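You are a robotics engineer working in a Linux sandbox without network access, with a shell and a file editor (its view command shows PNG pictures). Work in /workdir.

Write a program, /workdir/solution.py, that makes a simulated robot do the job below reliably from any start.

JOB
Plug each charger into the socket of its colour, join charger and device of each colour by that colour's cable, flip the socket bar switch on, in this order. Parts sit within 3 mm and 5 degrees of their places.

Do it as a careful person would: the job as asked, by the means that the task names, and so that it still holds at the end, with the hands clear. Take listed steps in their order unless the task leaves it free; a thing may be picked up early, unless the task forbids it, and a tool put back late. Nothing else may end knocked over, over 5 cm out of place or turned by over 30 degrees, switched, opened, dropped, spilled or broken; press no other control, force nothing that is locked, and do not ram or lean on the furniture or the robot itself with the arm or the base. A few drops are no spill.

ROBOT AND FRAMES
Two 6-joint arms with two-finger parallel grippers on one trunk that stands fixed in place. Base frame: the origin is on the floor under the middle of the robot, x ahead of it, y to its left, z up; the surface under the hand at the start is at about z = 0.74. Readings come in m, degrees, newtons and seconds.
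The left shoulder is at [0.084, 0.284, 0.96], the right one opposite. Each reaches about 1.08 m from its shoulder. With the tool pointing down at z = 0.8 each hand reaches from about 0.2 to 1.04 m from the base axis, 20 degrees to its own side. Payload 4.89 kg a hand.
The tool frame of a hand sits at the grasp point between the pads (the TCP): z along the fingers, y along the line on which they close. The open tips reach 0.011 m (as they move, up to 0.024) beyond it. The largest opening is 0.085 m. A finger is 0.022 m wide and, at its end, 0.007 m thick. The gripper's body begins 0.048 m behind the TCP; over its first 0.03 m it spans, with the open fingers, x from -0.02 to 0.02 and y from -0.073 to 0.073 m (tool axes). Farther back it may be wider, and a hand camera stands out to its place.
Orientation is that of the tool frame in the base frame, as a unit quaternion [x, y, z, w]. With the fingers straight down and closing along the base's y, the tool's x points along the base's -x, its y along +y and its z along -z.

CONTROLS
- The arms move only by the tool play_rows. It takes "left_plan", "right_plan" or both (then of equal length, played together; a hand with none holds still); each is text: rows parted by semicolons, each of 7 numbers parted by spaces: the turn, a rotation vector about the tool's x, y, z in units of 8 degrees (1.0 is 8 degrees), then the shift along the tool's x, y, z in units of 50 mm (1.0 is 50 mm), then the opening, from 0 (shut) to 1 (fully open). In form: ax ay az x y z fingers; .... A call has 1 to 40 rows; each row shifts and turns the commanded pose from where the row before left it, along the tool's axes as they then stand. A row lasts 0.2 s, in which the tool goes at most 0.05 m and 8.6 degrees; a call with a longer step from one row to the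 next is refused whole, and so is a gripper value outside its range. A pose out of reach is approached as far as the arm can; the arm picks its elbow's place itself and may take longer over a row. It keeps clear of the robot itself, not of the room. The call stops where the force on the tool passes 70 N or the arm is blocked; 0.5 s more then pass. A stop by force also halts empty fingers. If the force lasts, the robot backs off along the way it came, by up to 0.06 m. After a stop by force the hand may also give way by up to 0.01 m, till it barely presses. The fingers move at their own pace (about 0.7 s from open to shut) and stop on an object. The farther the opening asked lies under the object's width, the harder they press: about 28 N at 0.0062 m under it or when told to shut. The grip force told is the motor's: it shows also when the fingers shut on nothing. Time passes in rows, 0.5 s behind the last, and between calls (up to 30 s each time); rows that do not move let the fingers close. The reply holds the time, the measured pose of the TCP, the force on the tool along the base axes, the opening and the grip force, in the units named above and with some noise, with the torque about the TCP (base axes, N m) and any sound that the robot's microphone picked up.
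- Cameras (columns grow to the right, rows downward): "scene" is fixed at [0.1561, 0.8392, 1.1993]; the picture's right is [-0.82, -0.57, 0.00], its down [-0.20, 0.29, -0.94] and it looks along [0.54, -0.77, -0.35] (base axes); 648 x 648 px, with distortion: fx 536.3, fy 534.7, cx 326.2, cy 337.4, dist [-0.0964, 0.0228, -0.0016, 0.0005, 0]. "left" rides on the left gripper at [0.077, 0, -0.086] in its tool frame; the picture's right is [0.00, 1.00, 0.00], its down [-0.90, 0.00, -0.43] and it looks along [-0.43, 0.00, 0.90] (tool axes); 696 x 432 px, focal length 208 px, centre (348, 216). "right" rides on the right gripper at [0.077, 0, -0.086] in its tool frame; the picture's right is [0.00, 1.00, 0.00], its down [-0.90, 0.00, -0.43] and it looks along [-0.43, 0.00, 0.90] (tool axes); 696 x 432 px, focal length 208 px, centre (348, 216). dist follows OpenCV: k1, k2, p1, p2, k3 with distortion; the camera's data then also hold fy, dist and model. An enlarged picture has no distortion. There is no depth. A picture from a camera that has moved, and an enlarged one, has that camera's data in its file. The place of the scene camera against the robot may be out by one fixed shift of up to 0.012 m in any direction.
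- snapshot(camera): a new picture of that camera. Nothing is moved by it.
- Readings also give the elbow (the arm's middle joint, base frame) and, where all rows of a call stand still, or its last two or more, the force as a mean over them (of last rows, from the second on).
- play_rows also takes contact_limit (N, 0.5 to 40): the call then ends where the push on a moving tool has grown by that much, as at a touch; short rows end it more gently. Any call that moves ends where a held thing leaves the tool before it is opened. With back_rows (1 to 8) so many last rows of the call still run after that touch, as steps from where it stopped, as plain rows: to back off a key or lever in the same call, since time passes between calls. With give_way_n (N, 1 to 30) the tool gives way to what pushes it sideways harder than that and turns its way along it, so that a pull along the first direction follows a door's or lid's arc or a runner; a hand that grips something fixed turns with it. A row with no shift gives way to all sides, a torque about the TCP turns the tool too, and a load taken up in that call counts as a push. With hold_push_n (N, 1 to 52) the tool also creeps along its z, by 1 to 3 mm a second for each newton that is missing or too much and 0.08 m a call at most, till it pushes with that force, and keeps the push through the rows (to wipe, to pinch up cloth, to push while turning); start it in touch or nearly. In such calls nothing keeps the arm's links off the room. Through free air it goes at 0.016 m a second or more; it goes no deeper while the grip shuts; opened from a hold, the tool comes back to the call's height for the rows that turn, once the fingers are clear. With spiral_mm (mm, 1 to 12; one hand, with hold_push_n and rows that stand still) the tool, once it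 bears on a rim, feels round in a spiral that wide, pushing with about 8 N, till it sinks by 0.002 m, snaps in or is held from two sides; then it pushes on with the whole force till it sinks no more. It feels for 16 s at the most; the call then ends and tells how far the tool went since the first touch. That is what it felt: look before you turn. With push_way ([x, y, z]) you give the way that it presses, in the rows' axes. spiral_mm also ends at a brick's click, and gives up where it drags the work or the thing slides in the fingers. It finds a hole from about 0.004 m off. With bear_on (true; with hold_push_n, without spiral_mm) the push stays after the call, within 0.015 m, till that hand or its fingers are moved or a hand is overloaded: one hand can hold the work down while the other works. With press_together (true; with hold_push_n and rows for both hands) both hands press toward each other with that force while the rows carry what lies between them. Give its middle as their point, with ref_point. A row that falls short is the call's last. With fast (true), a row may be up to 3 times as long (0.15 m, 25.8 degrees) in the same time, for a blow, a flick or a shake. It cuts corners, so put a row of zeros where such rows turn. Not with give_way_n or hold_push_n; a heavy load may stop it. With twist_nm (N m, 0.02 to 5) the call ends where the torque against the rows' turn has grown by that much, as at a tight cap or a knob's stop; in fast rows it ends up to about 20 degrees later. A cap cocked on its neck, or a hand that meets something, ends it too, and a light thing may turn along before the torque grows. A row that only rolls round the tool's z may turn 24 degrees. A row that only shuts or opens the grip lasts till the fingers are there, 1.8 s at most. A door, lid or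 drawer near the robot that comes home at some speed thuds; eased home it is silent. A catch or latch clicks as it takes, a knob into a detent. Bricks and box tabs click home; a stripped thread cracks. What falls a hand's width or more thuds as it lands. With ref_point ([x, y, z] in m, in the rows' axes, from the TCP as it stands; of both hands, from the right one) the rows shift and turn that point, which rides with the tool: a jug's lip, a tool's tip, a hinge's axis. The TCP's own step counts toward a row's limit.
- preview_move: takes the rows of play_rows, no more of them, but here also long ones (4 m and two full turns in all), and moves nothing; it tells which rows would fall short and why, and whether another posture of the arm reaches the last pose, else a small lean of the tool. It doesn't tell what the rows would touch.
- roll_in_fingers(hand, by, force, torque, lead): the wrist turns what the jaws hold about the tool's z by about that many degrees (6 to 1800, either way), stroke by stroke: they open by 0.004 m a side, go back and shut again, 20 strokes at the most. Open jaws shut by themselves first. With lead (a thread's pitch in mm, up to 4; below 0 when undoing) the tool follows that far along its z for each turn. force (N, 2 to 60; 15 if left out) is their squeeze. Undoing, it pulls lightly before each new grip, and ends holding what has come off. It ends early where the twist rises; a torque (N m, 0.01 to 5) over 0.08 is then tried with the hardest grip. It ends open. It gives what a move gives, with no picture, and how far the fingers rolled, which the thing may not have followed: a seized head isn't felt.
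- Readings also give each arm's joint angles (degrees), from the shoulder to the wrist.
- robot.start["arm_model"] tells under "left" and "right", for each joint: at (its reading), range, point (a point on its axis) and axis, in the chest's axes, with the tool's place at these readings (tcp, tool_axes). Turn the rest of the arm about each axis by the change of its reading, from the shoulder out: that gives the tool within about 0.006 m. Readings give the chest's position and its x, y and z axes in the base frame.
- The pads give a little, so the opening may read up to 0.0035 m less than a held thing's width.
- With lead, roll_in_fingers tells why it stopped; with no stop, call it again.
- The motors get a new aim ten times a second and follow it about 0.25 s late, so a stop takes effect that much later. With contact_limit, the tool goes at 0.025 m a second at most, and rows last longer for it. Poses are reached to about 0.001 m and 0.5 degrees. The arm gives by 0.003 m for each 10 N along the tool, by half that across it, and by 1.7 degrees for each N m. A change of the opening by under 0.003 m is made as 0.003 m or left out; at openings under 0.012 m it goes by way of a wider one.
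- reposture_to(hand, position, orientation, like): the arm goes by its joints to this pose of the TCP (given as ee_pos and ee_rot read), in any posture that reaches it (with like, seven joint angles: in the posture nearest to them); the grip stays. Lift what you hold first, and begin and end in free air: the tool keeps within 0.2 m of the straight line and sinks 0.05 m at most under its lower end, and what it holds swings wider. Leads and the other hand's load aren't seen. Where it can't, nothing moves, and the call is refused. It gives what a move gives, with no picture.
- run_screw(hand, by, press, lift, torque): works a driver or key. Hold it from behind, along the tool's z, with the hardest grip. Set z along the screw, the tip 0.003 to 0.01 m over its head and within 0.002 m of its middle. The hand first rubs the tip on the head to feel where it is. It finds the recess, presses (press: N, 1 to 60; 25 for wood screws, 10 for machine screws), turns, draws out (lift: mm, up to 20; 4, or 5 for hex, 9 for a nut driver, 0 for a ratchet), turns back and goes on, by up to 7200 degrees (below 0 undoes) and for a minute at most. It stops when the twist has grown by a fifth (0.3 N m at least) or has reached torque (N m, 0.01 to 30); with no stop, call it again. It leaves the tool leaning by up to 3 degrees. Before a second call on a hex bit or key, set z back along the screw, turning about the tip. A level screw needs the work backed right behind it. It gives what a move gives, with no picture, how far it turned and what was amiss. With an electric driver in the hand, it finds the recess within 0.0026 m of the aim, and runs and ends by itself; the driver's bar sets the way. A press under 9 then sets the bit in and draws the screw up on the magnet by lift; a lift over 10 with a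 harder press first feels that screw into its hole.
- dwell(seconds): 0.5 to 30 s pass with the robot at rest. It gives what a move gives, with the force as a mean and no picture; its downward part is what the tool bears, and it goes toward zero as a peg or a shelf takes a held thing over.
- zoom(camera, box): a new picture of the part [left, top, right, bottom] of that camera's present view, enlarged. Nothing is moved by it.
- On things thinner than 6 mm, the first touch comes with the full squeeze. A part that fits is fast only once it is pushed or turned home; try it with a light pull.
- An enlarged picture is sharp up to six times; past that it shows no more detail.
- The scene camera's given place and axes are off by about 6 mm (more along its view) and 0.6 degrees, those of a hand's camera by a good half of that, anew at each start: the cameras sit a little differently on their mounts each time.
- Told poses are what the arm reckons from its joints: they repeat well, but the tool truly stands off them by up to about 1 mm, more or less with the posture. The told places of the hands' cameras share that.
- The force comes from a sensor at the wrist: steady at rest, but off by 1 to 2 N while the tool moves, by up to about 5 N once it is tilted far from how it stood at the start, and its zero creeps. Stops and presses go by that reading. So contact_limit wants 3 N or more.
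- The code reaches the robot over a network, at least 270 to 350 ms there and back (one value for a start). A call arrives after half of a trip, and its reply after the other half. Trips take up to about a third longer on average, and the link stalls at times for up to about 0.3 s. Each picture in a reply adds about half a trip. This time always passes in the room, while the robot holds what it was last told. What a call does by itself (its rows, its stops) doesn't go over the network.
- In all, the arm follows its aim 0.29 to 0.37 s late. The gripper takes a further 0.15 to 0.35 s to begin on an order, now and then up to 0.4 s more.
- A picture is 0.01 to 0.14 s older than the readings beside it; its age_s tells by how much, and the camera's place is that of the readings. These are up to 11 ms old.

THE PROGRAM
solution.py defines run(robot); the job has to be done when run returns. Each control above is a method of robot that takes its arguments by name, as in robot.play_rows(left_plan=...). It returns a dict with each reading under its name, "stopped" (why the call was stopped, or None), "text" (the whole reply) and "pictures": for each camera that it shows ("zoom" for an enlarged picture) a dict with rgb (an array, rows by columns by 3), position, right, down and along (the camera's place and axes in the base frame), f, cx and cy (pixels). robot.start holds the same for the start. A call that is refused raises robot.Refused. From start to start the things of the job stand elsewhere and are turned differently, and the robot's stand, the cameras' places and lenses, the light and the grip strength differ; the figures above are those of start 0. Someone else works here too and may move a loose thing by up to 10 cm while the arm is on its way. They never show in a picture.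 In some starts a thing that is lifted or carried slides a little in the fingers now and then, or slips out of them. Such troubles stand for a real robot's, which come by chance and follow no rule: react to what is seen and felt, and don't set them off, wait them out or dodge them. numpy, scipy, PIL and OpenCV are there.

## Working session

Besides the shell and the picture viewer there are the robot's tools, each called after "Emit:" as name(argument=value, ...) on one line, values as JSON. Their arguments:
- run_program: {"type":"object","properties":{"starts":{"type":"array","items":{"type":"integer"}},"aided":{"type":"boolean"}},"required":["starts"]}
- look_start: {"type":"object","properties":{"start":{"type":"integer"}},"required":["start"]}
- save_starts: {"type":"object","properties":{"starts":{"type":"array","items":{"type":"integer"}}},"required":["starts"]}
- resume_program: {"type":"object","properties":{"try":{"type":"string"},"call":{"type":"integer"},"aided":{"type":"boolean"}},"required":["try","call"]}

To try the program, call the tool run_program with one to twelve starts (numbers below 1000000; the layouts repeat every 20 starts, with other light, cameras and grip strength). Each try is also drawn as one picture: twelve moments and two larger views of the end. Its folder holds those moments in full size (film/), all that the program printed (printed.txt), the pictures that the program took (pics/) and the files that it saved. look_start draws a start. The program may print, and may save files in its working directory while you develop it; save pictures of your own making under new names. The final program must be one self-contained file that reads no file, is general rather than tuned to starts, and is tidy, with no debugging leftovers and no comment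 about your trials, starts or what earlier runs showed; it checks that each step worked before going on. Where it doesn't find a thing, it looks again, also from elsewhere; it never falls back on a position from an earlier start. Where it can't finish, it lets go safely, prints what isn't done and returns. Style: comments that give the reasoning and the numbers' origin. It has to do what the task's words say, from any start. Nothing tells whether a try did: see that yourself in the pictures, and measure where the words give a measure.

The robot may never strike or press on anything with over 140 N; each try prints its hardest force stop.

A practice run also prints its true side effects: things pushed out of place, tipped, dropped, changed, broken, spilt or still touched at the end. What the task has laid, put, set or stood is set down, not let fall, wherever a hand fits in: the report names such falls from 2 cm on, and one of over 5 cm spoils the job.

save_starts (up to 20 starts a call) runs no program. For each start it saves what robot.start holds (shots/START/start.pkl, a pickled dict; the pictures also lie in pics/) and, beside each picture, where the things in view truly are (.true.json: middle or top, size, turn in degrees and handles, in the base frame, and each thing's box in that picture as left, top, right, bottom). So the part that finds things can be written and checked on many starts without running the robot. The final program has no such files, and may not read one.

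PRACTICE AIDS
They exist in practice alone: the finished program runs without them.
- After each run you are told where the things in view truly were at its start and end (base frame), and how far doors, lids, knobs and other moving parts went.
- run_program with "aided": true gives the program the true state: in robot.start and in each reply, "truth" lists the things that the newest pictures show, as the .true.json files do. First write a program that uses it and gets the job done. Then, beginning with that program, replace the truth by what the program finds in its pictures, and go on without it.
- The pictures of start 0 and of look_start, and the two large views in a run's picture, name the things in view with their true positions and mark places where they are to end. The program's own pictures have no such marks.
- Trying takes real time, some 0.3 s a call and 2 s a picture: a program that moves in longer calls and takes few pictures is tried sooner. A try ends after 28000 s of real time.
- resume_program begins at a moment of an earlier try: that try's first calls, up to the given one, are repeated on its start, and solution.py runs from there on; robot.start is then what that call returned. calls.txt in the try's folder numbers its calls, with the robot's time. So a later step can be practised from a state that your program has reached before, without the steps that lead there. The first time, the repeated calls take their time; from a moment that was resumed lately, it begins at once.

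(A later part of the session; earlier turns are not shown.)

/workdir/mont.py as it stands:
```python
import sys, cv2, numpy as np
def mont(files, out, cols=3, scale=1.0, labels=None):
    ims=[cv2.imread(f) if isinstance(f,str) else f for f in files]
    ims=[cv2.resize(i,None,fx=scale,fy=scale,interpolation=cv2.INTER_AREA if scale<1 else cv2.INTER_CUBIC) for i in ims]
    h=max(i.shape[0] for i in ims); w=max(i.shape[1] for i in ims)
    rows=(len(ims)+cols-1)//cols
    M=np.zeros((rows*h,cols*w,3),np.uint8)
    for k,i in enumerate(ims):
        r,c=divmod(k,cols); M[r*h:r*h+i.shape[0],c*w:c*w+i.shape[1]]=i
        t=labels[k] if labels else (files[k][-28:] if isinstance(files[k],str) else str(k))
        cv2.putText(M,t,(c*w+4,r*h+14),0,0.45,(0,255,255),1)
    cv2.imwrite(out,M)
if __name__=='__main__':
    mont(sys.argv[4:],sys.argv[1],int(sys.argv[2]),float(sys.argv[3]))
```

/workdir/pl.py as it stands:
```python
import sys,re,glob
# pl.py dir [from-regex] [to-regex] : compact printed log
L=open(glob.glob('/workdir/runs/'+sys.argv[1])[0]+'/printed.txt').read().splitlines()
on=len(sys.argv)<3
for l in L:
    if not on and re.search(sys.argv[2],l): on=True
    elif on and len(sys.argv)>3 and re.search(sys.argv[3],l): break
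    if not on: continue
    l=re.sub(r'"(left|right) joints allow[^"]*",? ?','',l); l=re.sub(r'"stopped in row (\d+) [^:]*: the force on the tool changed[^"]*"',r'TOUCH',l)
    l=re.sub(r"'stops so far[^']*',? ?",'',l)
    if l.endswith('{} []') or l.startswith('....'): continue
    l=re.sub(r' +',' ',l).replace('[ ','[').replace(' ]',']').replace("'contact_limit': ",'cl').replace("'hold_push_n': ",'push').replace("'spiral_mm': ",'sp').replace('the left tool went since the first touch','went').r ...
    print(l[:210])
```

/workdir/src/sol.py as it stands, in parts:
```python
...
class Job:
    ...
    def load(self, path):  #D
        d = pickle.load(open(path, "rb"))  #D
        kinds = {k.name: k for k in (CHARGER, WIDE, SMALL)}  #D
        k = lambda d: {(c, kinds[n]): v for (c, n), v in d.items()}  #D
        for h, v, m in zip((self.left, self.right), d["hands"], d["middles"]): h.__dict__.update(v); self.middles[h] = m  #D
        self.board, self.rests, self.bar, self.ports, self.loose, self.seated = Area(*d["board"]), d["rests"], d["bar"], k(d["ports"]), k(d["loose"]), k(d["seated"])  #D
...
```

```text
   fit 311 port [ 754.3 -270.5  779.9   -3.6    0.    -0.1] 1.00
loose yw[ 710 -285  747   -6] ys[ 696 -286  748 -178]
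   trouble: the yellow small plug lies out of reach
Stopped: the yellow small plug lies out of reach. Not done: yellow wide plug, yellow small plug, switch.
END False 10 1406.7 {'yellow small plug': 7, 'yellow wide plug': 6} 
............................................................................................................................................................................................................................................................................................................................................................................................................................................................................................................................................................................................................................................................................................................................................................................................................................................................................................................................................................................................................................................................................................................................................................................................................................................................................................................................................................................................................................................................................................................................................................

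start 35: the program ran to its end; ended at 939 s after 413 calls; force stops 0; side effects: none; picture: runs/023_start35/film.png
truly, at the start (base frame, m): red charger middle [0.662, 0.325, 0.775], turned 180.0 degrees; green charger middle [0.662, 0.245, 0.775], turned 180.0 degrees; yellow charger middle [0.567, 0.326, 0.775], turned 180.0 degrees; purple charger middle [0.567, 0.246, 0.775], turned 180.0 degrees; red cable middle [0.584, -0.02, 0.746]; red wide plug middle [0.564, 0.144, 0.748], turned 91.0 degrees; red small plug middle [0.604, 0.143, 0.748], turned 88.0 degrees; green cable middle [0.5, -0.02, 0.746]; green wide plug middle [0.48, 0.144, 0.748], turned 91.0 degrees; green small plug middle [0.52, 0.143, 0.748], turned 87.0 degrees; yellow cable middle [0.584, -0.39, 0.746]; yellow wide plug middle [0.564, -0.226, 0.748], turned 91.0 degrees; yellow small plug middle [0.604, -0.227, 0.748], turned 89.0 degrees; purple cable middle [0.5, -0.39, 0.746]; purple wide plug middle [0.48, -0.226, 0.748], turned 91.0 degrees; purple small plug middle [0.52, -0.227, 0.748], turned 89.0 degrees
truly, at the end (base frame, m): red charger middle [0.745, 0.412, 0.781], turned -61.0 degrees; green charger middle [0.745, 0.26, 0.782], turned -67.0 degrees; yellow charger middle [0.745, 0.184, 0.782], turned -17.0 degrees; purple charger middle [0.744, 0.336, 0.781], turned -35.0 degrees; red cable middle [0.559, 0.234, 0.764]; red wide plug middle [0.698, 0.412, 0.781], turned -43.0 degrees; red small plug middle [0.656, 0.056, 0.775], turned -49.0 degrees; green cable middle [0.57, 0.105, 0.766]; green wide plug middle [0.698, 0.261, 0.781], turned -73.0 degrees; green small plug middle [0.654, -0.132, 0.775], turned 45.0 degrees; yellow cable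 middle [0.554, -0.031, 0.764]; yellow wide plug middle [0.698, 0.184, 0.782], turned 48.0 degrees; yellow small plug middle [0.652, -0.235, 0.786], turned -87.0 degrees; purple cable middle [0.544, 0.137, 0.764]; purple wide plug middle [0.698, 0.337, 0.779], turned -31.0 degrees; purple small plug middle [0.655, -0.039, 0.785], turned 5.0 degrees
 184.3 802.9] [-0.8 -3.4  1.2] F [-28.6  -3.6  -2.9] o 16.1 {'hold_push_n': 28} ['heard: snap']
   tip p [ 9.4 -0.2  1.7] 29 True [-0.2 -2.   1. ]
   missed left [694.8 184.1 860. ] [1.8 0.9 3.3]
   inspect red small plug 1.00
   inspect purple small plug 1.00
   inspect green small plug 1.00
   inspect yellow small plug 1.00
   inspect red charger 0.89
   inspect green charger 0.89
   inspect yellow charger 1.00
   inspect purple charger 0.86
   inspect green wide plug 1.00
   inspect red wide plug 1.00
   inspect purple wide plug 1.00
   inspect yellow wide plug 1.00
   fit 102 rocker [789.7 297.8 818.6  -0.    1.8   0. ] 0.81
   l t 929.1 [804.6 298.4 848.1] [ 0.1 19.8  0.2] F [-0.3  0.3  0.9] o 0.0 {'contact_limit': 10} ['heard: click', "stopped in row 14 (left hand): the force on the tool changed by as much as was asked; the commanded pose now lies on the row's line, as far along as the tool got"]
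   fit 104 rocker [788.  297.8 819.9   0.1  -6.7   0. ] 0.97
END True 12 938.4 {} 
............................................................................................................................................................................................................................................................................................................................................................................................................................................................................................................................................................................................................................................................................................................................................................................................................................................................................................................................................................................................................................................................................................................................................................................................................................................................................................................................................................................................................................................................................................................................................................

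start 36: the program ran to its end; ended at 938 s after 399 calls; force stops 0; side effects: none; picture: runs/023_start36/film.png
truly, at the start (base frame, m): red charger middle [0.671, 0.347, 0.775], turned -172.0 degrees; green charger middle [0.682, 0.268, 0.775], turned -172.0 degrees; yellow charger middle [0.577, 0.333, 0.775], turned -172.0 degrees; purple charger middle [0.588, 0.254, 0.775], turned -172.0 degrees; red cable middle [0.634, -0.02, 0.746]; red wide plug middle [0.614, 0.144, 0.748], turned 91.0 degrees; red small plug middle [0.654, 0.143, 0.748], turned 88.0 degrees; green cable middle [0.55, -0.02, 0.746]; green wide plug middle [0.53, 0.144, 0.748], turned 91.0 degrees; green small plug middle [0.57, 0.143, 0.748], turned 87.0 degrees; yellow cable middle [0.634, -0.39, 0.746]; yellow wide plug middle [0.614, -0.226, 0.748], turned 91.0 degrees; yellow small plug middle [0.654, -0.227, 0.748], turned 89.0 degrees; purple cable middle [0.55, -0.39, 0.746]; purple wide plug middle [0.53, -0.226, 0.748], turned 91.0 degrees; purple small plug middle [0.57, -0.227, 0.748], turned 89.0 degrees
truly, at the end (base frame, m): red charger middle [0.795, 0.412, 0.781], turned 1.0 degrees; green charger middle [0.795, 0.26, 0.781], turned -26.0 degrees; yellow charger middle [0.795, 0.184, 0.781], turned 0.0 degrees; purple charger middle [0.795, 0.336, 0.781], turned -41.0 degrees; red cable middle [0.608, 0.231, 0.764]; red wide plug middle [0.748, 0.412, 0.781], turned -10.0 degrees; red small plug middle [0.707, 0.057, 0.775], turned 43.0 degrees; green cable middle [0.62, 0.104, 0.765]; green wide plug middle [0.748, 0.26, 0.78], turned -49.0 degrees; green small plug middle [0.706, -0.133, 0.775], turned 76.0 degrees; yellow cable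 middle [0.607, -0.039, 0.764]; yellow wide plug middle [0.748, 0.184, 0.779], turned -6.0 degrees; yellow small plug middle [0.703, -0.228, 0.785], turned 84.0 degrees; purple cable middle [0.593, 0.148, 0.765]; purple wide plug middle [0.748, 0.336, 0.781], turned -61.0 degrees; purple small plug middle [0.706, -0.039, 0.785], turned 7.0 degrees
9 183.8 800.1] [-0.1 -2.1  0.2] F [-26.1   0.8   4.3] o 16.0 {'hold_push_n': 28} ['heard: snap']
   tip p [11.  -0.4 -1.4] 26 True [ 0.  -1.6  0.2]
   missed left [ 330.  420. 1010.] [-1.3  0.9 -6.7]
   inspect red small plug 1.00
   inspect purple small plug 1.00
   inspect green small plug 1.00
   inspect yellow small plug 1.00
   inspect green charger 0.92
   inspect red charger 0.93
   inspect purple charger 0.90
   inspect yellow charger 1.00
   inspect green wide plug 1.00
   inspect red wide plug 1.00
   inspect purple wide plug 1.00
   inspect yellow wide plug 1.00
   fit 98 rocker [837.2 297.3 822.2  -0.1   4.6   0. ] 0.81
   l t 928.1 [852.5 297.9 849.5] [-0.1 19.9  0.1] F [0.  0.9 0.9] o 0.0 {'contact_limit': 10} ['heard: click', "stopped in row 17 (left hand): the force on the tool changed by as much as was asked; the commanded pose now lies on the row's line, as far along as the tool got"]
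   fit 100 rocker [838.4 297.5 821.1  -0.   -6.9   0. ] 0.97
END True 12 938.2 {} 
............................................................................................................................................................................................................................................................................................................................................................................................................................................................................................................................................................................................................................................................................................................................................................................................................................................................................................................................................................................................................................................................................................................................................................................................................................................................................................................................................................................................................................................................................................................................................................

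start 26: the program ran to its end; ended at 1200 s after 535 calls; force stops 0; side effects: none; picture: runs/023_start26/film.png
truly, at the start (base frame, m): red charger middle [0.671, 0.353, 0.775], turned 180.0 degrees; green charger middle [0.671, 0.273, 0.775], turned 180.0 degrees; yellow charger middle [0.576, 0.354, 0.775], turned 180.0 degrees; purple charger middle [0.576, 0.274, 0.775], turned 180.0 degrees; red cable middle [0.634, -0.02, 0.746]; red wide plug middle [0.614, 0.144, 0.748], turned 91.0 degrees; red small plug middle [0.654, 0.143, 0.748], turned 88.0 degrees; green cable middle [0.55, -0.02, 0.746]; green wide plug middle [0.53, 0.144, 0.748], turned 91.0 degrees; green small plug middle [0.57, 0.143, 0.748], turned 87.0 degrees; yellow cable middle [0.634, -0.39, 0.746]; yellow wide plug middle [0.614, -0.226, 0.748], turned 91.0 degrees; yellow small plug middle [0.654, -0.227, 0.748], turned 89.0 degrees; purple cable middle [0.55, -0.39, 0.746]; purple wide plug middle [0.53, -0.226, 0.748], turned 91.0 degrees; purple small plug middle [0.57, -0.227, 0.748], turned 89.0 degrees
truly, at the end (base frame, m): red charger middle [0.795, 0.412, 0.782], turned -90.0 degrees; green charger middle [0.795, 0.26, 0.781], turned -1.0 degrees; yellow charger middle [0.794, 0.184, 0.78], turned 0.0 degrees; purple charger middle [0.795, 0.336, 0.781], turned 2.0 degrees; red cable middle [0.589, 0.233, 0.765]; red wide plug middle [0.748, 0.412, 0.782], turned -93.0 degrees; red small plug middle [0.694, 0.057, 0.775], turned -1.0 degrees; green cable middle [0.605, 0.086, 0.762]; green wide plug middle [0.748, 0.26, 0.781], turned -28.0 degrees; green small plug middle [0.696, -0.133, 0.775], turned 70.0 degrees; yellow cable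 middle [0.603, -0.035, 0.763]; yellow wide plug middle [0.748, 0.184, 0.777], turned 2.0 degrees; yellow small plug middle [0.695, -0.227, 0.782], turned 4.0 degrees; purple cable middle [0.593, 0.163, 0.765]; purple wide plug middle [0.748, 0.336, 0.781], turned 40.0 degrees; purple small plug middle [0.695, -0.039, 0.785], turned 23.0 degrees
-7.6  0.8] F [-27.5   3.6   4.5] o 16.4 {'hold_push_n': 28} ['heard: snap']
   tip p [ 9.7  0.1 -0.1] 27 True [-0.4 -1.4  0.8]
   missed left [ 330.  420. 1010.] [-0.9 -1.1 -5.3]
   inspect red small plug 1.00
   inspect purple small plug 1.00
   inspect green small plug 1.00
   inspect yellow small plug 1.00
   inspect red charger 0.92
   inspect green charger 0.90
   inspect yellow charger 1.00
   inspect purple charger 0.87
   inspect green wide plug 1.00
   inspect purple wide plug 1.00
   inspect yellow wide plug 1.00
   inspect red wide plug 1.00
   fit 126 rocker [837.6 298.3 822.7  -0.2   4.3   0. ] 0.97
   l t 1190.3 [852.5 298.6 848.6] [-0.4 19.8  0.1] F [0.5 0.1 1.5] o 0.0 {'contact_limit': 10} ['heard: click', "stopped in row 19 (left hand): the force on the tool changed by as much as was asked; the commanded pose now lies on the row's line, as far along as the tool got"]
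   fit 128 rocker [838.  298.4 822.7  -0.1  -7.    0. ] 0.97
END True 12 1200.0 {'red wide plug': 3} 
............................................................................................................................................................................................................................................................................................................................................................................................................................................................................................................................................................................................................................................................................................................................................................................................................................................................................................................................................................................................................................................................................................................................................................................................................................................................................................................................................................................................................................................................................................................................................................

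start 27: the program ran to its end; ended at 910 s after 394 calls; force stops 0; side effects: none; picture: runs/023_start27/film.png
truly, at the start (base frame, m): red charger middle [0.708, 0.341, 0.775], turned 167.0 degrees; green charger middle [0.69, 0.263, 0.775], turned 167.0 degrees; yellow charger middle [0.615, 0.362, 0.775], turned 167.0 degrees; purple charger middle [0.597, 0.284, 0.775], turned 167.0 degrees; red cable middle [0.634, -0.02, 0.746]; red wide plug middle [0.614, 0.144, 0.748], turned 91.0 degrees; red small plug middle [0.654, 0.143, 0.748], turned 88.0 degrees; green cable middle [0.55, -0.02, 0.746]; green wide plug middle [0.53, 0.144, 0.748], turned 91.0 degrees; green small plug middle [0.57, 0.143, 0.748], turned 87.0 degrees; yellow cable middle [0.634, -0.39, 0.746]; yellow wide plug middle [0.614, -0.226, 0.748], turned 91.0 degrees; yellow small plug middle [0.654, -0.227, 0.748], turned 89.0 degrees; purple cable middle [0.55, -0.39, 0.746]; purple wide plug middle [0.53, -0.226, 0.748], turned 91.0 degrees; purple small plug middle [0.57, -0.227, 0.748], turned 89.0 degrees
truly, at the end (base frame, m): red charger middle [0.795, 0.412, 0.781], turned -29.0 degrees; green charger middle [0.795, 0.26, 0.781], turned -29.0 degrees; yellow charger middle [0.795, 0.184, 0.781], turned -42.0 degrees; purple charger middle [0.795, 0.336, 0.781], turned 0.0 degrees; red cable middle [0.593, 0.255, 0.762]; red wide plug middle [0.748, 0.412, 0.78], turned -49.0 degrees; red small plug middle [0.697, 0.059, 0.775], turned 0.0 degrees; green cable middle [0.604, 0.091, 0.761]; green wide plug middle [0.748, 0.26, 0.78], turned -33.0 degrees; green small plug middle [0.697, -0.128, 0.778], turned 78.0 degrees; yellow cable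 middle [0.602, -0.035, 0.766]; yellow wide plug middle [0.748, 0.184, 0.781], turned 25.0 degrees; yellow small plug middle [0.697, -0.224, 0.782], turned 2.0 degrees; purple cable middle [0.59, 0.144, 0.764]; purple wide plug middle [0.748, 0.336, 0.781], turned 2.0 degrees; purple small plug middle [0.699, -0.036, 0.785], turned -9.0 degrees
-1.6  0.3] F [-26.9  -1.2   3.5] o 16.0 {'hold_push_n': 28} ['heard: snap']
   tip p [10.1 -0.  -0.3] 27 True [-0.4 -1.3  0.2]
   missed left [744.8 184.6 860. ] [1.7 1.8 0.9]
   inspect red small plug 1.00
   inspect purple small plug 1.00
   inspect green small plug 1.00
   inspect yellow small plug 1.00
   inspect red charger 0.94
   inspect green charger 0.89
   inspect yellow charger 1.00
   inspect purple charger 0.86
   inspect green wide plug 1.00
   inspect red wide plug 1.00
   inspect purple wide plug 1.00
   inspect yellow wide plug 1.00
   fit 99 rocker [838.5 297.6 822.1  -0.1   4.5   0. ] 0.98
   l t 900.6 [853.7 297.8 848.7] [-0.1 20.  -0.2] F [-1.3  1.7  2.8] o 0.0 {'contact_limit': 10} ['heard: click', "stopped in row 18 (left hand): the force on the tool changed by as much as was asked; the commanded pose now lies on the row's line, as far along as the tool got"]
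   fit 101 rocker [839.  297.7 821.9   0.   -6.9   0. ] 0.97
END True 12 910.2 {'purple wide plug': 1} 
............................................................................................................................................................................................................................................................................................................................................................................................................................................................................................................................................................................................................................................................................................................................................................................................................................................................................................................................................................................................................................................................................................................................................................................................................................................................................................................................................................................................................................................................................................................................................................
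```

```bash
cd /workdir; python3 pl.py 023_start28 '===== green (small|wide)' '===== green wide plug 1' | grep -v "^loose$" | grep -v "missed" | head -90 | cut -c1-170
```

```text
===== green small plug 0 right t 497.3
 fit 67 port [751.5 -130.6 772.7 -0.2 0 0.3] 0.99
 fit 69 lying [619.3 142.9 745.3 89.8 0.5 -1.3] 0.91
 r t 514.9 [619.9 139.6 768.3] [90.1 0 -0.2] F [-0.3 0.2 1.2] o 21.6 {cl5} [TOUCH]
 floor at 3.093055160818949
 r t 516.9 [620.3 139.5 768.2] [90.1 0 -0.2] F [-1.9 -2. 10.6] o 22.4 {push10} []
 torque [0. 20. 0.] [-80. 210. 10.]
 r t 522.9 [629.5 140.6 768.5] [89.8 0 0.2] F [-0.3 0 0.8] o 16.0 {cl5} [TOUCH]
 floor at 3.2930551608189944 aside [11. 0 0.]
 r t 524.9 [630. 140.5 768.4] [90. 0.2 0.] F [-1.7 1.8 9.6] o 16.4 {push10} []
 torque [-30. 10. -10.] [-20. 100. -20.]
 r t 530.7 [640.8 139.3 768.4] [89.8 -0.3 -0.] F [-0.3 0.7 2.] o 16.0 {cl5} [TOUCH]
 floor at 3.1930551608189717 aside [11. 0 0.]
 closed 12.5 [642.1 140.1 769.4] [89.8 0.1 0.2]
 carry [642. 142.9 698.1 -130.4] 790.05
 believed [698.3 -130.4 790. -0.3 0.3 0.2]
 fit 70 held [698.8 -129.8 790. -0.4 1.5 0.2] 0.76
 held [0.5 0.6 0 -0.1 1.2 0.] 0.76
 rest [898.1 -71.2 793.7]
 l t 551.0 [898.3 -70.9 795.6] [107.7 -37.8 -0.3] F [1.7 1.2 2.6] o 0.0 {cl5} [TOUCH]
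 l t 554.1 [898.1 -70.6 795.3] [107.1 -38.8 -1.] F [-5.6 2.8 33.6] o 0.0 {push34, 'bear_on': True} []
 believed [723.9 -130.8 772.6 -0.4 0.1 0.1]
 fit 71 held [723.5 -131. 772.6 -0.8 0.8 0.1] 0.72
 held [-0.4 -0.2 0 -0.4 0.6 0.] 0.72
 fit 71 slot [751.4 -130.6 772.7 -0.2 0 0.] 1.00
 r t 559.1 [729.8 -131.2 797.] [0.2 -1.5 0.3] F [0.3 0.1 -0.2] o 12.5 {cl4} [TOUCH]
 tip t [-0.9 -0.1 0.1] -0 False [-0.4 0.3 0.1]
 r t 561.1 [732.7 -130.8 797.2] [0.5 -1.9 0.4] F [-7.6 1.1 2.7] o 12.5 {push9} ['holder [-4.8 2.4 33.2] [898.1 -70.6 795.3]']
 tip l [1.8 0.4 0.2] 8 False [-0.1 -0.2 0.1]
 r t 578.3 [734.9 -130.8 797.2] [0.5 -2. -1.7] F [-7.3 2.2 1.] o 12.5 {push9, sp2} ['went: [0.0021, 0.0, -0.0002]', 'holder [-3.1 3.6 33.1] [898.3 -70.7 795.3]']
 tip s [4. -0.5 0.2] 7 False [0. -0.1 -2.]
 r t 581.5 [740.3 -131.3 797.2] [0.2 -2.6 -1.1] F [-18.9 -0.8 5.] o 12.5 {push20} ['heard: snap', 'holder [-0.9 3.2 32.4] [899. -70.4 795.1]']
 tip p [9.1 -0.8 -0.1] 19 True [-0.3 -0.8 -1.4]
===== green wide plug 0 left t 596.4
 fit 73 port [807.5 261.8 777.3 0 0 0.3] 0.89
 fit 75 lying [596.8 144.1 748.5 88. 1.5 0.4] 0.59
 fit 75 slanted [596.8 144.1 748.5 88. 1.5 0.5] 0.60
 l t 620.3 [597.1 141.1 769.8] [87.9 -0.1 0.1] F [-0.2 -0.6 0.7] o 25.6 {cl5} [TOUCH]
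 floor at 1.752368028502815
 closed 16.0 [596.8 141.2 770.5] [87.9 0.2 -0.3]
 carry [597. 144.1 750.7 261.8] 790.5
 believed [749.8 261.7 791.5 0.3 0.2 0.1]
 fit 76 held [749.1 263. 791.5 1.2 0.7 0.1] 0.84
 held [-0.8 1.3 0 0.9 0.6 0.] 0.84
 believed [776.5 261.8 777.7 0.1 -0.1 0.2]
 fit 77 held [776.7 261.9 777.7 -0.4 0.2 0.2] 0.76
 held [0.2 0.1 0 -0.4 0.2 0.] 0.76
 fit 77 slot [807.8 261.9 777.3 0 0 0.] 0.94
 l t 635.6 [784.7 260.6 800.3] [-0.5 -0.5 -0.1] F [0.1 -0.7 -0.4] o 16.0 {cl4} [TOUCH]
 tip t [0.8 0.1 1.1] -0 False [0.1 0.2 0.2]
 l t 637.6 [787.1 260.7 800.5] [-0.3 -0.7 -0.1] F [-7.8 -0.9 2.6] o 16.0 {push9} []
 tip l [3.1 0.2 1.2] 8 False [0.2 -0.1 0.2]
 believed [777.5 262.5 777.1 -0.4 0.3 -0.1]
 fit 78 held [777.2 262. 777.1 0.2 -0.2 -0.1] 0.81
 held [-0.3 -0.5 0 0.6 -0.5 0.] 0.81
 fit 78 slot [807.3 261.7 777.3 0 0 0.] 0.92
 l t 645.0 [783. 260.9 797.7] [-1.3 -0.1 -0.3] F [-0.6 -0.4 -0.5] o 16.0 {cl4} [TOUCH]
 tip t [-1.4 -0.1 -0.8] 1 False [-0.1 0 -0.]
 l t 647.0 [783.2 260.8 797.9] [-1.1 -0.6 -0.2] F [-9.4 1.1 0.9] o 16.0 {push9} []
 tip l [-1.3 -0.1 -0.8] 9 False [-0. -0.4 0.1]
 l t 664.2 [784. 261.9 798.4] [-1.4 -0.7 -2.2] F [-9.3 0 -1.8] o 16.0 {push9, sp4} ['went: [0.0007, 0.0012, 0.0003]']
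 tip s [-0.6 0.2 -0.3] 9 False [-0.2 -0.6 -1.8]
 believed [777.4 262.1 778.5 0.2 0.6 0.8]
 fit 79 held [777. 262.2 778.5 -0.4 3.4 0.8] 0.78
 held [-0.4 0 0. -0.7 2.8 0.] 0.78
 fit 79 slot [805.7 258.6 777.3 0 0 0.] 0.54
 l t 672.1 [784.7 257.5 799.9] [-0.5 -2.7 -0.1] F [-0.3 -0.6 -0.4] o 16.0 {cl4} [TOUCH]
 tip t [1.8 -0.2 0.] 0 False [0. 0.2 0.2]
 l t 674.1 [785. 257.2 800.] [-0.6 -3.1 -0.1] F [-8.4 -0.6 0.9] o 16.0 {push9} []
 tip l [2. -0.5 -0.] 8 False [-0.1 -0.1 0.2]
 l t 691.3 [785.3 257.4 799.5] [-0.6 -3.6 -0.] F [-9.9 -1.9 1.4] o 16.0 {push9, sp2} ['went: [0.0003, 0.0002, -0.0005]']
 tip s [2.1 -0.3 -0.7] 10 False [-0.1 -0.6 0.3]
 believed [775. 260.3 776.2 -0.1 0.9 0.1]
 fit 80 held [775.4 260.6 776.2 0 -0.5 0.1] 0.82
 held [0.4 0.3 0 0. -1.4 0.] 0.82
 fit 80 slot [808.1 256.7 777.3 0 0 0.] 0.49
 l t 698.6 [784.5 255.1 798.3] [-0.6 -1.4 -0.2] F [0. -0.5 -0.9] o 16.0 {cl4} [TOUCH]
 tip t [-1.7 -0.5 0.2] -0 False [-0. 0.2 0.1]
 l t 700.6 [784.7 255. 798.4] [-0.5 -1.9 -0.1] F [-9.5 0.5 1.] o 16.0 {push9} []
 tip l [-1.7 -0.5 0.1] 10 False [0.1 -0.4 0.2]
 l t 717.8 [784.4 255.6 798.6] [-0.5 -2.2 0.3] F [-8.3 -0.3 -1.1] o 16.0 {push9, sp4} ['went: [-0.0003, 0.0006, 0.0002]']
 tip s [-2.1 0.3 0.3] 8 False [0.1 -0.6 0.7]
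 trouble: the green wide plug does not go in
 carry [778.2 256.7 596.8 144.1] 799.5
 l t 729.9 [597.8 141.7 770.5] [87.2 -2. -0.9] F [0.1 -0.2 0.3] o 16.0 {cl5} [TOUCH]
```

```bash
cd /workdir && for s in 22 23 26 27 28 30 31 33 34 35 36 38; do echo "== $s: $(grep -h 'trouble' runs/023_start$s/printed.txt | sed 's/ *trouble: //' | uniq -c | tr -s ' ' | tr '\n' ';' | cut -c1-600)"; done; cat lm.py
```

```text
== 22: 
== 23:  1 a finger met something beside the yellow charger; 1 a finger met something beside the yellow small plug;
== 26:  2 the red wide plug does not go in; 1 the red wide plug does not sit in the fingers as it should;
== 27:  1 the opening for the purple wide plug is not to be seen;
== 28:  1 it slipped out of the fingers; 2 a finger met something beside the red charger; 1 the green wide plug does not go in; 6 the green wide plug could not be made out;
== 30:  1 a finger met something beside the yellow small plug;
== 31: 
== 33:  2 the yellow small plug lies out of reach; 1 the yellow wide plug is not to be seen; 1 the yellow wide plug could not be made out; 2 the yellow small plug lies out of reach; 2 the yellow wide plug could not be made out; 2 the yellow small plug lies out of reach; 2 the yellow wide plug could not be made out; 1 the yellow small plug lies out of reach;
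== 34: 
== 35: 
== 36: 
== 38:  2 the red wide plug does not go in; 1 the yellow wide plug does not go in; 6 the yellow wide plug could not be made out;
import sys,pickle,glob,cv2
from mont import mont
# lm.py dir tags|a:b cols scale
d=glob.glob('runs/'+sys.argv[1]+'*')[0]
L=pickle.load(open(d+'/log.pkl','rb'))
q=sys.argv[2]
if ':' in q: a,b=map(int,q.split(':')); K=range(a,min(b,len(L)))
elif q[0].isdigit(): K=list(map(int,q.split(',')))
else: K=[i for i,l in enumerate(L) if l['tag'] in q.split(',')]
mont([L[k]['pic']['rgb'][...,::-1].copy() for k in K],sys.argv[5] if len(sys.argv)>5 else 'v/a.png',int(sys.argv[3]) if len(sys.argv)>3 else 3,float(sys.argv[4]) if len(sys.argv)>4 else .75,['%d %s'%(k,L[k]['tag']) for k in K])
```

```bash
cd /workdir && python3 pl.py 023_start28 '===== green charger' '===== [ryp]' | grep -v "^loose\|missed" | tail -22| cut -c1-190; echo; python3 pl.py 023_start23 '===== green charger' '===== [ryp]' | grep -v "^loose\|missed" | tail -16| cut -c1-190;  echo; python3 pl.py 023_start26 '===== yellow charger' '===== [rgp]' | grep -v "^loose\|missed" | tail -16| cut -c1-190
```

```text
===== green charger 0 left t 129.7
 fit 33 lying [734.3 268.5 775.8 -3.3 -1.2 -0.] 0.90
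 l t 141.0 [734.5 268.7 788.1] [-3.4 0.1 -0.1] F [0.3 0 0.2] o 58.0 {cl8} []
 closed 40.0 [734.6 268.7 788.3] [-3.4 0.2 -0.1]
 carry [734.3 268.7 754.7 261.2] 799.55
 believed [754.3 260.7 798.8 0 0.1 -0.]
 fit 34 held [755. 262.5 797.8 0.2 1.4 -0.] 0.91
 held [-0.2 1.9 0 0.2 1.3 0.] 0.91
 l t 149.3 [800.6 259.3 794.8] [-0.2 -1.1 -0.] F [-0.2 -0.2 -0.8] o 40.0 {cl8} []
 believed [810.5 261.6 780.3 0.2 -0.1 0.1]
 fit 35 held [811. 261.2 779.2 0.1 0.6 0.1] 0.91
 held [-0.4 -0.3 0 -0.1 0.7 0.] 0.91
 l t 155.2 [820.8 259.6 793.1] [-0.2 -1.8 0.1] F [-0.6 0 -0.6] o 40.0 {cl4} [TOUCH]
 tip t [-0.2 0.1 -0.6] 1 False [0.1 0 0.2]
 l t 157.2 [820.9 259.6 793.3] [-0.2 -2.1 0.1] F [-8.5 -0.4 0.3] o 40.0 {push9} []
 tip l [-0.1 0.1 -0.6] 8 False [0.1 -0.3 0.2]
 l t 166.0 [829.5 260.8 792.7] [-1.1 -1.3 0.3] F [2.2 -0.7 -0.8] o 40.0 {push9, sp2} ['went: [0.0088, 0.0014, -0.0006]', 'stopped in row 2 (left hand): it sank and bears again, or is held fr
 tip s [8.7 0.7 -0.5] -2 False [-0.8 0.5 0.4]
 l t 169.2 [837.6 260.4 792.3] [-1. -2.6 0.3] F [-27. 0.2 3.5] o 40.0 {push28} ['heard: snap']
 tip p [16.5 0.3 -2.] 27 True [-0.7 -0.8 0.4]

 carry [657.6 231.6 705.3 210.2] 799.55
 believed [705.5 210.8 798.9 -0.1 -0.1 0.1]
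 fit 28 held [706. 210.6 798.3 -0.1 1.2 0.1] 0.98
 held [0.1 -0.2 0 0. 1.3 0.] 0.98
 l t 110.3 [751.6 210.3 795.3] [-0.1 -1.4 -0.] F [-0.5 0.3 0.1] o 40.0 {cl8} []
 believed [761.4 210.2 780.1 -0.1 -0.2 -0.1]
 fit 29 held [762.7 210.3 779.2 -0.1 -0.7 -0.1] 1.00
 held [0.6 0.1 0 0. -0.5 0.] 1.00
 l t 116.8 [771.8 210.5 792.9] [-0.1 -1. 0.1] F [-1.1 0.1 -0.4] o 40.0 {cl4} [TOUCH]
 tip t [1.4 0.5 -0.2] 1 False [-0.1 -0.2 0.1]
 l t 118.8 [772.8 210.6 793.5] [0. -1.1 0.2] F [-7.6 0.5 1.4] o 40.0 {push9} []
 tip l [2.4 0.7 0.3] 8 False [0. -0.4 0.2]
 l t 122.8 [781.7 210.9 793.8] [-1.1 -1.3 -0.2] F [-1.4 0 -0.5] o 40.0 {push9, sp2} ['went: [0.0089, 0.0005, 0.0003]', 'stopped in row 2 (left hand): it sank and bears again, or is held from
 tip s [11.3 0 0.5] 1 False [-1.1 -0.5 -0.2]
 l t 126.1 [788.1 210.1 793.2] [-0.7 -1.9 -0.1] F [-26.9 1.5 2.9] o 40.0 {push28} ['heard: snap']
 tip p [17.5 -0.4 -0.6] 27 True [-0.6 -1.2 -0.1]

 carry [567. 353.9 705. 353.9 705. 184.2] 799.55
 believed [705.6 183.8 798.7 -0.3 -0.1 -0.]
 fit 38 held [706.8 184.4 796.8 -0.5 0.8 -0.] 0.93
 held [-0.3 0.6 0 -0.2 1. 0.] 0.93
 l t 209.6 [751.1 183.3 797.3] [0.2 -0.7 0.3] F [-0.3 0.4 -0.2] o 40.0 {cl8} []
 believed [760.6 184. 782.1 0 0. 0.3]
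 fit 39 held [762.1 183.9 780.3 0.3 -0.3 0.3] 0.96
 held [0.1 -0.1 0 0.3 -0.3 0.] 0.96
 l t 215.5 [770.4 183.4 795.3] [0.2 -0.5 -0.1] F [-1. 0.2 -0.1] o 40.0 {cl4} [TOUCH]
 tip t [-0.2 -0.1 -0.3] 1 False [0.3 0 -0.1]
 l t 217.5 [770.4 183.4 795.4] [0.1 -0.6 0.1] F [-8.4 0.4 1.5] o 40.0 {push9} []
 tip l [-0.2 -0.1 -0.3] 8 False [0.2 -0.1 0.1]
 l t 228.9 [781.2 183.7 797.8] [0.1 -1.1 1.8] F [-2.2 0.4 -0.6] o 40.0 {push9, sp2} ['went: [0.0105, 0.0003, 0.0023]', 'stopped in row 2 (left hand): it sank and bears again, or is held from
 tip s [10.4 0.6 1.7] 2 False [0.2 -0.7 1.8]
 l t 232.1 [786.8 183.8 797.3] [0.1 -1.8 1.8] F [-27.2 2.3 4.7] o 40.0 {push28} ['heard: snap']
 tip p [15.9 0.7 0.7] 27 True [0.2 -1.4 1.8]
```

```bash
cd /workdir && for s in 22 23 26 27 28 30 31 33 34 35 36 38; do echo "== $s: $(grep -h -A3 '===== .* wide plug' runs/023_start$s/printed.txt | grep '=====\|port' | sed 's/===== \(.\)[a-z]* wide plug \(.\).*/\1\2/; s/.*port \[ *\([0-9.]*\) *\([0-9.]*\) *\([0-9.]*\) .* \([-0-9.]*\) *\] \(.*\)/(\1 \3 \5)/' | tr '\n' ' ' | cut -c1-300)"; done; ls runs/023_start28 | grep -v "fit_\|state_" 
```

```text
== 22: g0 (808.6 781.5 0.73) r0 (808.9 781.4 0.95) p0 (808.5 780.6 0.66) y0 (808.6 780.7 1.00) 
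== 23: g0 (759. 779.3 1.00) r0 (759. 780. 0.90) p0 (759.4 778.5 0.63) y0 (759.1 780.3 1.00) 
== 26: g0 (758.1 782.3 1.00) r0 (758.3 782.5 1.00) r1 (758.3 782.2 1.00) p0 (758.7 782. 1.00) y0 (758.5 782.5 1.00) r2 (758.8 781.8 1.00) r3 (758.4 782. 1.00) 
== 27: g0 (759.2 781.3 0.60) r0 (758.8 781.1 0.61) p0 (759.4 781. 0.44) p1 (759.7 780.3 0.68) y0 (759.2 781.4 0.71) 
== 28: g0 (807.5 777.3 0.89) g1 (809.3 780. 0.50) r0 (807.9 780.8 1.00) p0 (807.5 781.3 0.92) y0 (808.3 780.2 0.61) g2 (807.2 782.2 0.83) g3 (806.5 782.4 0.63) g4 (807.3 782.1 0.54) g5 (807. 782.6 0.61) g6 (807.2 781.8 0.63) 
== 30: g0 (858.1 783.2 0.94) r0 (858.7 782. 1.00) p0 (858.7 781.8 0.80) y0 (857.9 782.2 1.00) 
== 31: g0 (808.7 782.1 1.00) r0 (810.2 781.2 0.66) p0 (809. 781.6 0.59) y0 (808.6 782.5 1.00) 
== 33: g0 (808. 778.9 0.62) r0 (808.1 778.2 0.62) p0 (808.4 778.8 0.61) y0 (808. 778.4 0.61) y1 (808.1 778. 0.99) y2 (807.7 778. 0.62) y3 (807.9 778.3 0.62) y4 (807.5 778.8 1.00) y5 (808.4 778. 0.62) 
== 34: g0 (857.9 780.5 0.95) r0 (858.2 780.4 1.00) p0 (857.6 781. 0.98) y0 (857.9 780. 0.61) 
== 35: g0 (707.7 778.4 0.67) r0 (708.2 778.6 1.00) p0 (707.4 778.9 0.61) y0 (707.8 778.3 1.00) 
== 36: g0 (758.8 779.9 0.99) r0 (758.4 780.5 1.00) p0 (759. 779.4 1.00) y0 (758.4 778.8 1.00) 
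== 38: g0 (858.2 785.3 0.99) r0 (858.5 783.3 0.73) r1 (858.6 782. 1.00) p0 (858.3 783.6 0.97) y0 (858.5 783.2 0.61) y1 (859.7 782.1 0.99) r2 (859. 782.4 1.00) y2 (859.1 782.6 0.99) y3 (859. 782.4 0.61) y4 (858.9 782.4 0.99) y5 (858.5 783. 1.00) y6 (859.3 782.4 1.00) 
calls.txt
film
film.png
log.pkl
pics
printed.txt
solution.py
```

```bash
cd /workdir && python3 pl.py 023_start23 '===== green wide' '===== [ryp]' | grep -v "^loose\|missed" | tail -12| cut -c1-190;  echo; python3 pl.py 023_start26 '===== yellow wide' '===== [rgp]' | grep -v "^loose\|missed" | tail -12| cut -c1-190; echo;  python3 pl.py 023_start35 '===== yellow small' '===== [rgp]' | grep -v "^loose\|missed" | tail -16| cut -c1-190; python3 lm.py 023_start28 70:82 4 0.6
```

```text
 believed [729.3 212.1 777.6 -0.3 0 -0.4]
 fit 73 held [729.2 212.2 777.6 -1.1 0.2 -0.4] 0.77
 held [-0. 0.1 0 -0.8 0.2 0.] 0.77
 fit 73 slot [758.4 210. 779.3 -0.2 0 0.] 0.88
 l t 619.4 [734.5 210.7 802.9] [-0.5 -2.6 -0.1] F [-1.2 0.2 -0.5] o 16.1 {cl4} [TOUCH]
 tip t [0.5 0.1 0.5] 1 False [-0. 0 -0.]
 l t 621.5 [734.6 210.6 803.] [-0.5 -3. -0.1] F [-8. 0.3 0.] o 16.1 {push9} []
 tip l [0.5 0 0.4] 8 False [-0. -0.3 -0.]
 l t 638.7 [738.7 210.6 798.8] [-1.2 -2.4 -0.8] F [-12.3 -1.5 10.2] o 16.1 {push9, sp4} ['went: [0.0041, -0.0001, -0.0043]']
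 tip s [4.8 -0.6 -3.5] 12 False [-0.7 0.2 -0.7]
 l t 642.0 [744.9 210.4 797.7] [-1.1 -3.4 -0.7] F [-27.5 -0.6 12.3] o 16.1 {push28} ['heard: snap']
 tip p [10.6 -0.7 -5.1] 27 True [-0.6 -0.8 -0.6]

 believed [727.8 184.2 782.5 -0.1 0.1 0.2]
 fit 108 held [727.8 184.5 782.5 0.1 -0.1 0.2] 0.77
 held [-0. 0.3 0 0.1 -0.2 0.] 0.77
 fit 108 slot [758.5 184.5 782.5 0 0. 0.] 0.92
 l t 1019.2 [733.6 184.2 802.] [-0.3 -0.3 0.1] F [-1.9 -0.1 -0.5] o 16.1 {cl4} [TOUCH]
 tip t [0.4 0 -0.2] 2 False [0.1 -0.1 0.2]
 l t 1021.2 [733.7 184.1 802.2] [-0.2 -0.6 0.1] F [-8.7 0.1 0.7] o 16.1 {push9} []
 tip l [0.4 0 -0.1] 9 False [0.2 -0.3 0.2]
 l t 1038.4 [739.2 184.5 801.2] [-0.7 -0.6 -1.4] F [-6.4 2.3 2.3] o 16.1 {push9, sp2} ['went: [0.0053, 0.0006, -0.0011]']
 tip s [5.9 -0.3 -1.1] 6 False [-0.3 -0.3 -1.3]
 l t 1041.6 [743.9 184.3 801.1] [-0.9 -1.1 -0.9] F [-25. 3.1 7.1] o 16.1 {push28} ['heard: snap']
 tip p [10.4 -0.5 -1.5] 25 True [-0.5 -0.9 -0.8]

 inspect red small plug 1.00
 inspect purple small plug 1.00
 inspect green small plug 1.00
 inspect yellow small plug 1.00
 inspect red charger 0.89
 inspect green charger 0.89
 inspect yellow charger 1.00
 inspect purple charger 0.86
 inspect green wide plug 1.00
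 inspect red wide plug 1.00
 inspect purple wide plug 1.00
 inspect yellow wide plug 1.00
 fit 102 rocker [789.7 297.8 818.6 0 1.8 0.] 0.81
 l t 929.1 [804.6 298.4 848.1] [0.1 19.8 0.2] F [-0.3 0.3 0.9] o 0.0 {cl10} ['heard: click', TOUCH]
 fit 104 rocker [788. 297.8 819.9 0.1 -6.7 0.] 0.97
END True 12 938.4 {} 
```

View /workdir/v/a.png

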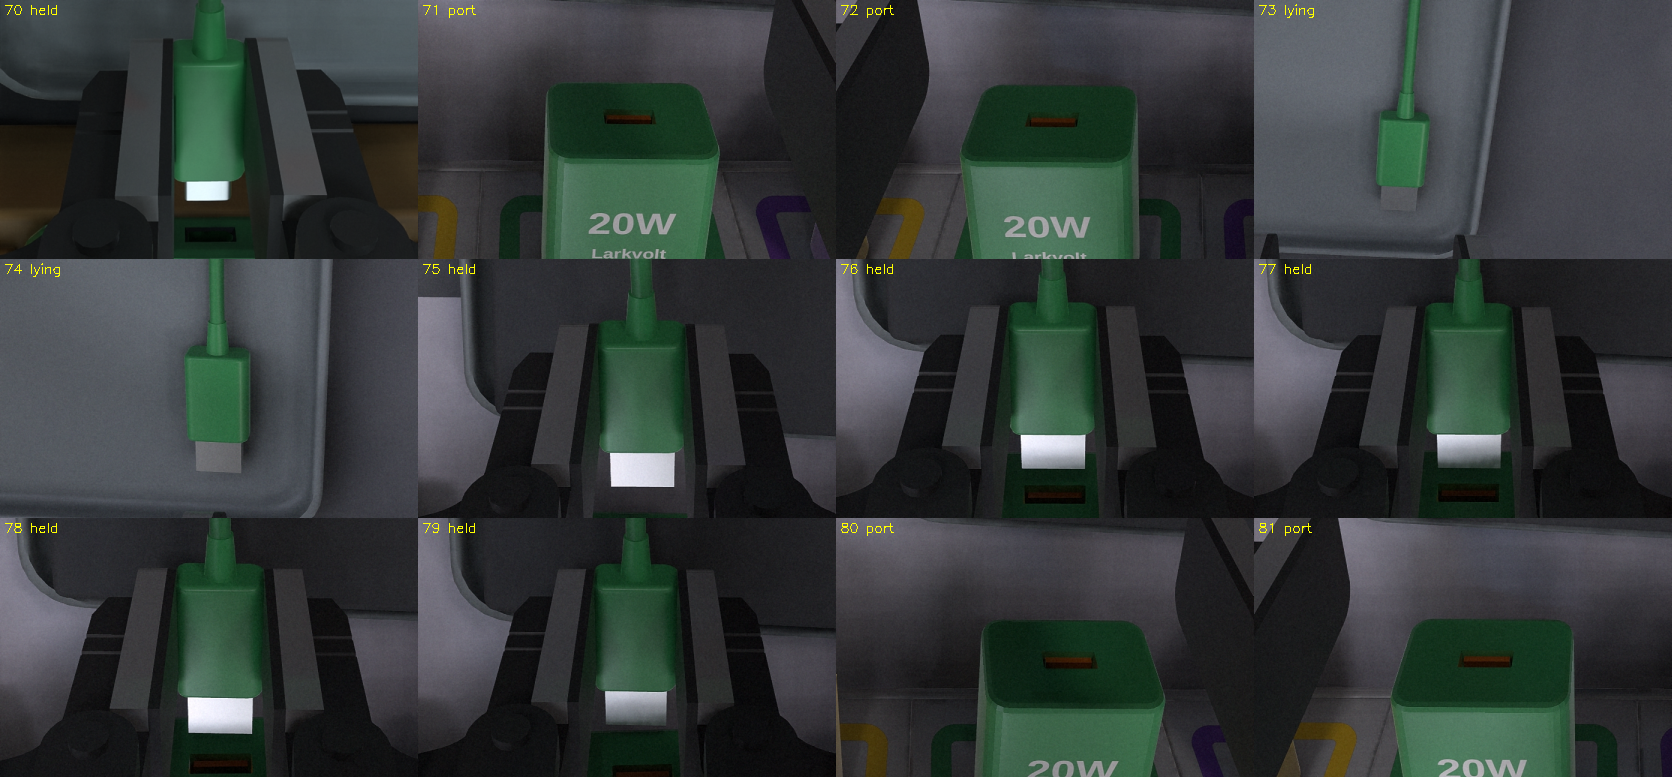

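```bash
cd /workdir && for a in "35 yellow" "36 yellow" "27 green"; do set -- $a; python3 pl.py 023_start$1 "===== $2 small" "===== [a-z]* wide|===== (?!$2)" | grep -v "^loose\|missed" | grep "port\|tip\|slot\|push" | cut -c1-200; echo; done; ls runs/023_start35/film; python3 - <<'E'
import pickle
for s in (35,36,27):
    L=pickle.load(open(f'/workdir/runs/023_start{s}/log.pkl','rb')); print(s,[i for i,l in enumerate(L) if l['tag']=='survey'])
E
```

```text
 fit 86 port [661.4 -227.3 782. -2. 0 -0.5] 1.00
 l t 773.5 [807.9 -183.9 794.5] [105.3 -39.2 -0.7] F [-7.1 3.4 33.9] o 0.0 {push34, 'bear_on': True} []
 fit 90 slot [661.2 -227.1 782. -2. 0 0.] 1.00
 tip t [-1.7 0.4 0.5] -0 False [-2.1 0.2 -0.2]
 fit 91 slot [662.3 -227.3 782. -2. 0 0.] 1.00
 tip t [0.3 -0.2 -0.4] 1 False [-2.2 0.2 -0.1]
 r t 786.5 [641.9 -226.8 806.6] [-1.9 -0.9 -0.] F [-7.2 -1.3 1.3] o 12.3 {push9} ['holder [-6.3 3.4 33.4] [808. -183.9 794.5]']
 tip l [1.5 0 -0.6] 7 False [-2.1 -0.3 -0.1]
 r t 797.3 [644. -234.2 813.5] [-2. -1.5 -1.7] F [-8.5 2. 0.1] o 12.3 {push9, sp4} ['went: [0.002, -0.0075, 0.0068]', 'holder [-5.8 2.8 33.6] [808.1 -184. 794.5]']
 tip s [3.3 -8.1 6.1] 9 False [-2.1 -0.8 -1.8]
 r t 800.5 [650.7 -235.6 812.1] [-2. -2.1 -1.9] F [-17.7 0.7 -0.4] o 12.3 {push20} ['heard: snap', 'holder [-0.2 1.8 32.5] [809.9 -183.8 794.7]']
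 tip p [9.7 -9.6 4.4] 18 True [-2.1 -1.5 -2.]

 fit 83 port [713.5 -226.6 781.2 -1.1 0 -0.1] 1.00
 l t 801.2 [859.5 -183.7 795.8] [106.6 -39.3 -0.3] F [-7.3 3.7 32.9] o 0.0 {push34, 'bear_on': True} []
 fit 87 slot [713.6 -226.5 781.2 -1.1 0 0.] 1.00
 tip t [-1.9 -0.1 0.8] 1 False [-1.2 0.4 0.2]
 fit 88 slot [713.8 -226.8 781.2 -1.1 0 0.] 1.00
 tip t [1. -0.1 -1.1] 2 False [-0.9 -0.3 -0.1]
 r t 815.0 [694.7 -225.9 806.1] [-0.5 -3. -0.2] F [-8.6 -1.1 0.1] o 12.5 {push9} ['holder [-6.2 3.5 32.5] [859.7 -183.7 795.8]']
 tip l [1.1 0.5 -1.] 9 False [-0.9 -0.8 -0.3]
 r t 832.3 [699.5 -230. 814.7] [-0.3 -2.8 3.7] F [-9.2 -2.7 -0.4] o 12.5 {push9, sp4} ['went: [0.0049, -0.0044, 0.0082]', 'holder [-2.8 2.4 33.] [861.2 -183.8 796.]']
 tip s [6. -1.9 7.7] 9 False [-0.8 -0.6 3.6]
 r t 835.5 [704.8 -230. 814.] [-0.2 -3.3 3.9] F [-15.7 -0.6 -0.6] o 12.5 {push20} ['heard: snap', 'holder [-0.8 1.8 32.7] [861.6 -183.6 796.]']
 tip p [11. -1.8 6.8] 16 True [-0.8 -1.2 3.9]

 fit 58 port [703.1 -130.5 773.5 0 0. 0.3] 1.00
 l t 487.9 [848.4 -70.2 795.1] [107.5 -38.9 -0.3] F [-12.9 5.3 34.4] o 0.0 {push34, 'bear_on': True} []
 fit 62 slot [703.3 -130.4 773.5 0 0. 0.] 1.00
 tip t [-1.7 -0.1 -0.] -0 False [-0.1 0.3 0.1]
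 fit 63 slot [704.2 -130.6 773.5 0 0. 0.] 1.00
 tip t [1.4 -0.3 -0.7] 1 False [-0.1 -0.5 0.]
 r t 501.7 [685. -130.1 797.9] [-0.7 -2.7 -0.1] F [-9.3 -0.5 1.3] o 12.5 {push9} ['holder [-11.6 4.8 33.7] [848.5 -70.2 795.1]']
 tip l [2.4 0.4 -1.1] 9 False [-0.1 -1. -0.1]
 r t 519.0 [688.6 -132.3 803.1] [-0.5 -2.6 2.2] F [-8.9 -12.2 -4.1] o 12.5 {push9, sp4} ['went: [0.0035, -0.0024, 0.0053]', 'holder [-5.1 2.7 33.2] [849.9 -70.2 795.]']
 tip s [6. -0.8 4.2] 9 False [-0. -0.8 2.2]
 r t 522.2 [694.4 -129.9 804.1] [-0.5 -2.7 2.9] F [-12.4 -6.6 -0.6] o 12.5 {push20} ['heard: snap', 'holder [1.4 4.4 32.4] [851.9 -68.9 795.]']
 tip p [11.8 1.9 5.2] 12 True [-0. -0.8 2.9]

00_0s.png
01_41s.png
02_66s.png
03_105s.png
04_149s.png
05_195s.png
06_269s.png
07_348s.png
08_497s.png
09_722s.png
10_802s.png
11_939s.png
35 [14, 15, 24, 29, 34, 39, 98, 99]
36 [14, 15, 24, 29, 34, 40, 94, 95]
27 [14, 15, 24, 29, 34, 39, 95, 96]
```

```bash
cd /workdir && python3 - <<'E'
import pickle,cv2,numpy as np
from mont import mont
ims=[];names=[]
for s,ks in ((35,(14,98)),(36,(14,94)),(27,(14,95))):
    L=pickle.load(open(f'/workdir/runs/023_start{s}/log.pkl','rb'))
    for k in ks: ims.append(L[k]['pic']['rgb'][...,::-1].copy()); names.append(f'{s} {k}')
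mont(ims,'v/a.png',2,1.0,names)
E
```

```text
(no output)
```

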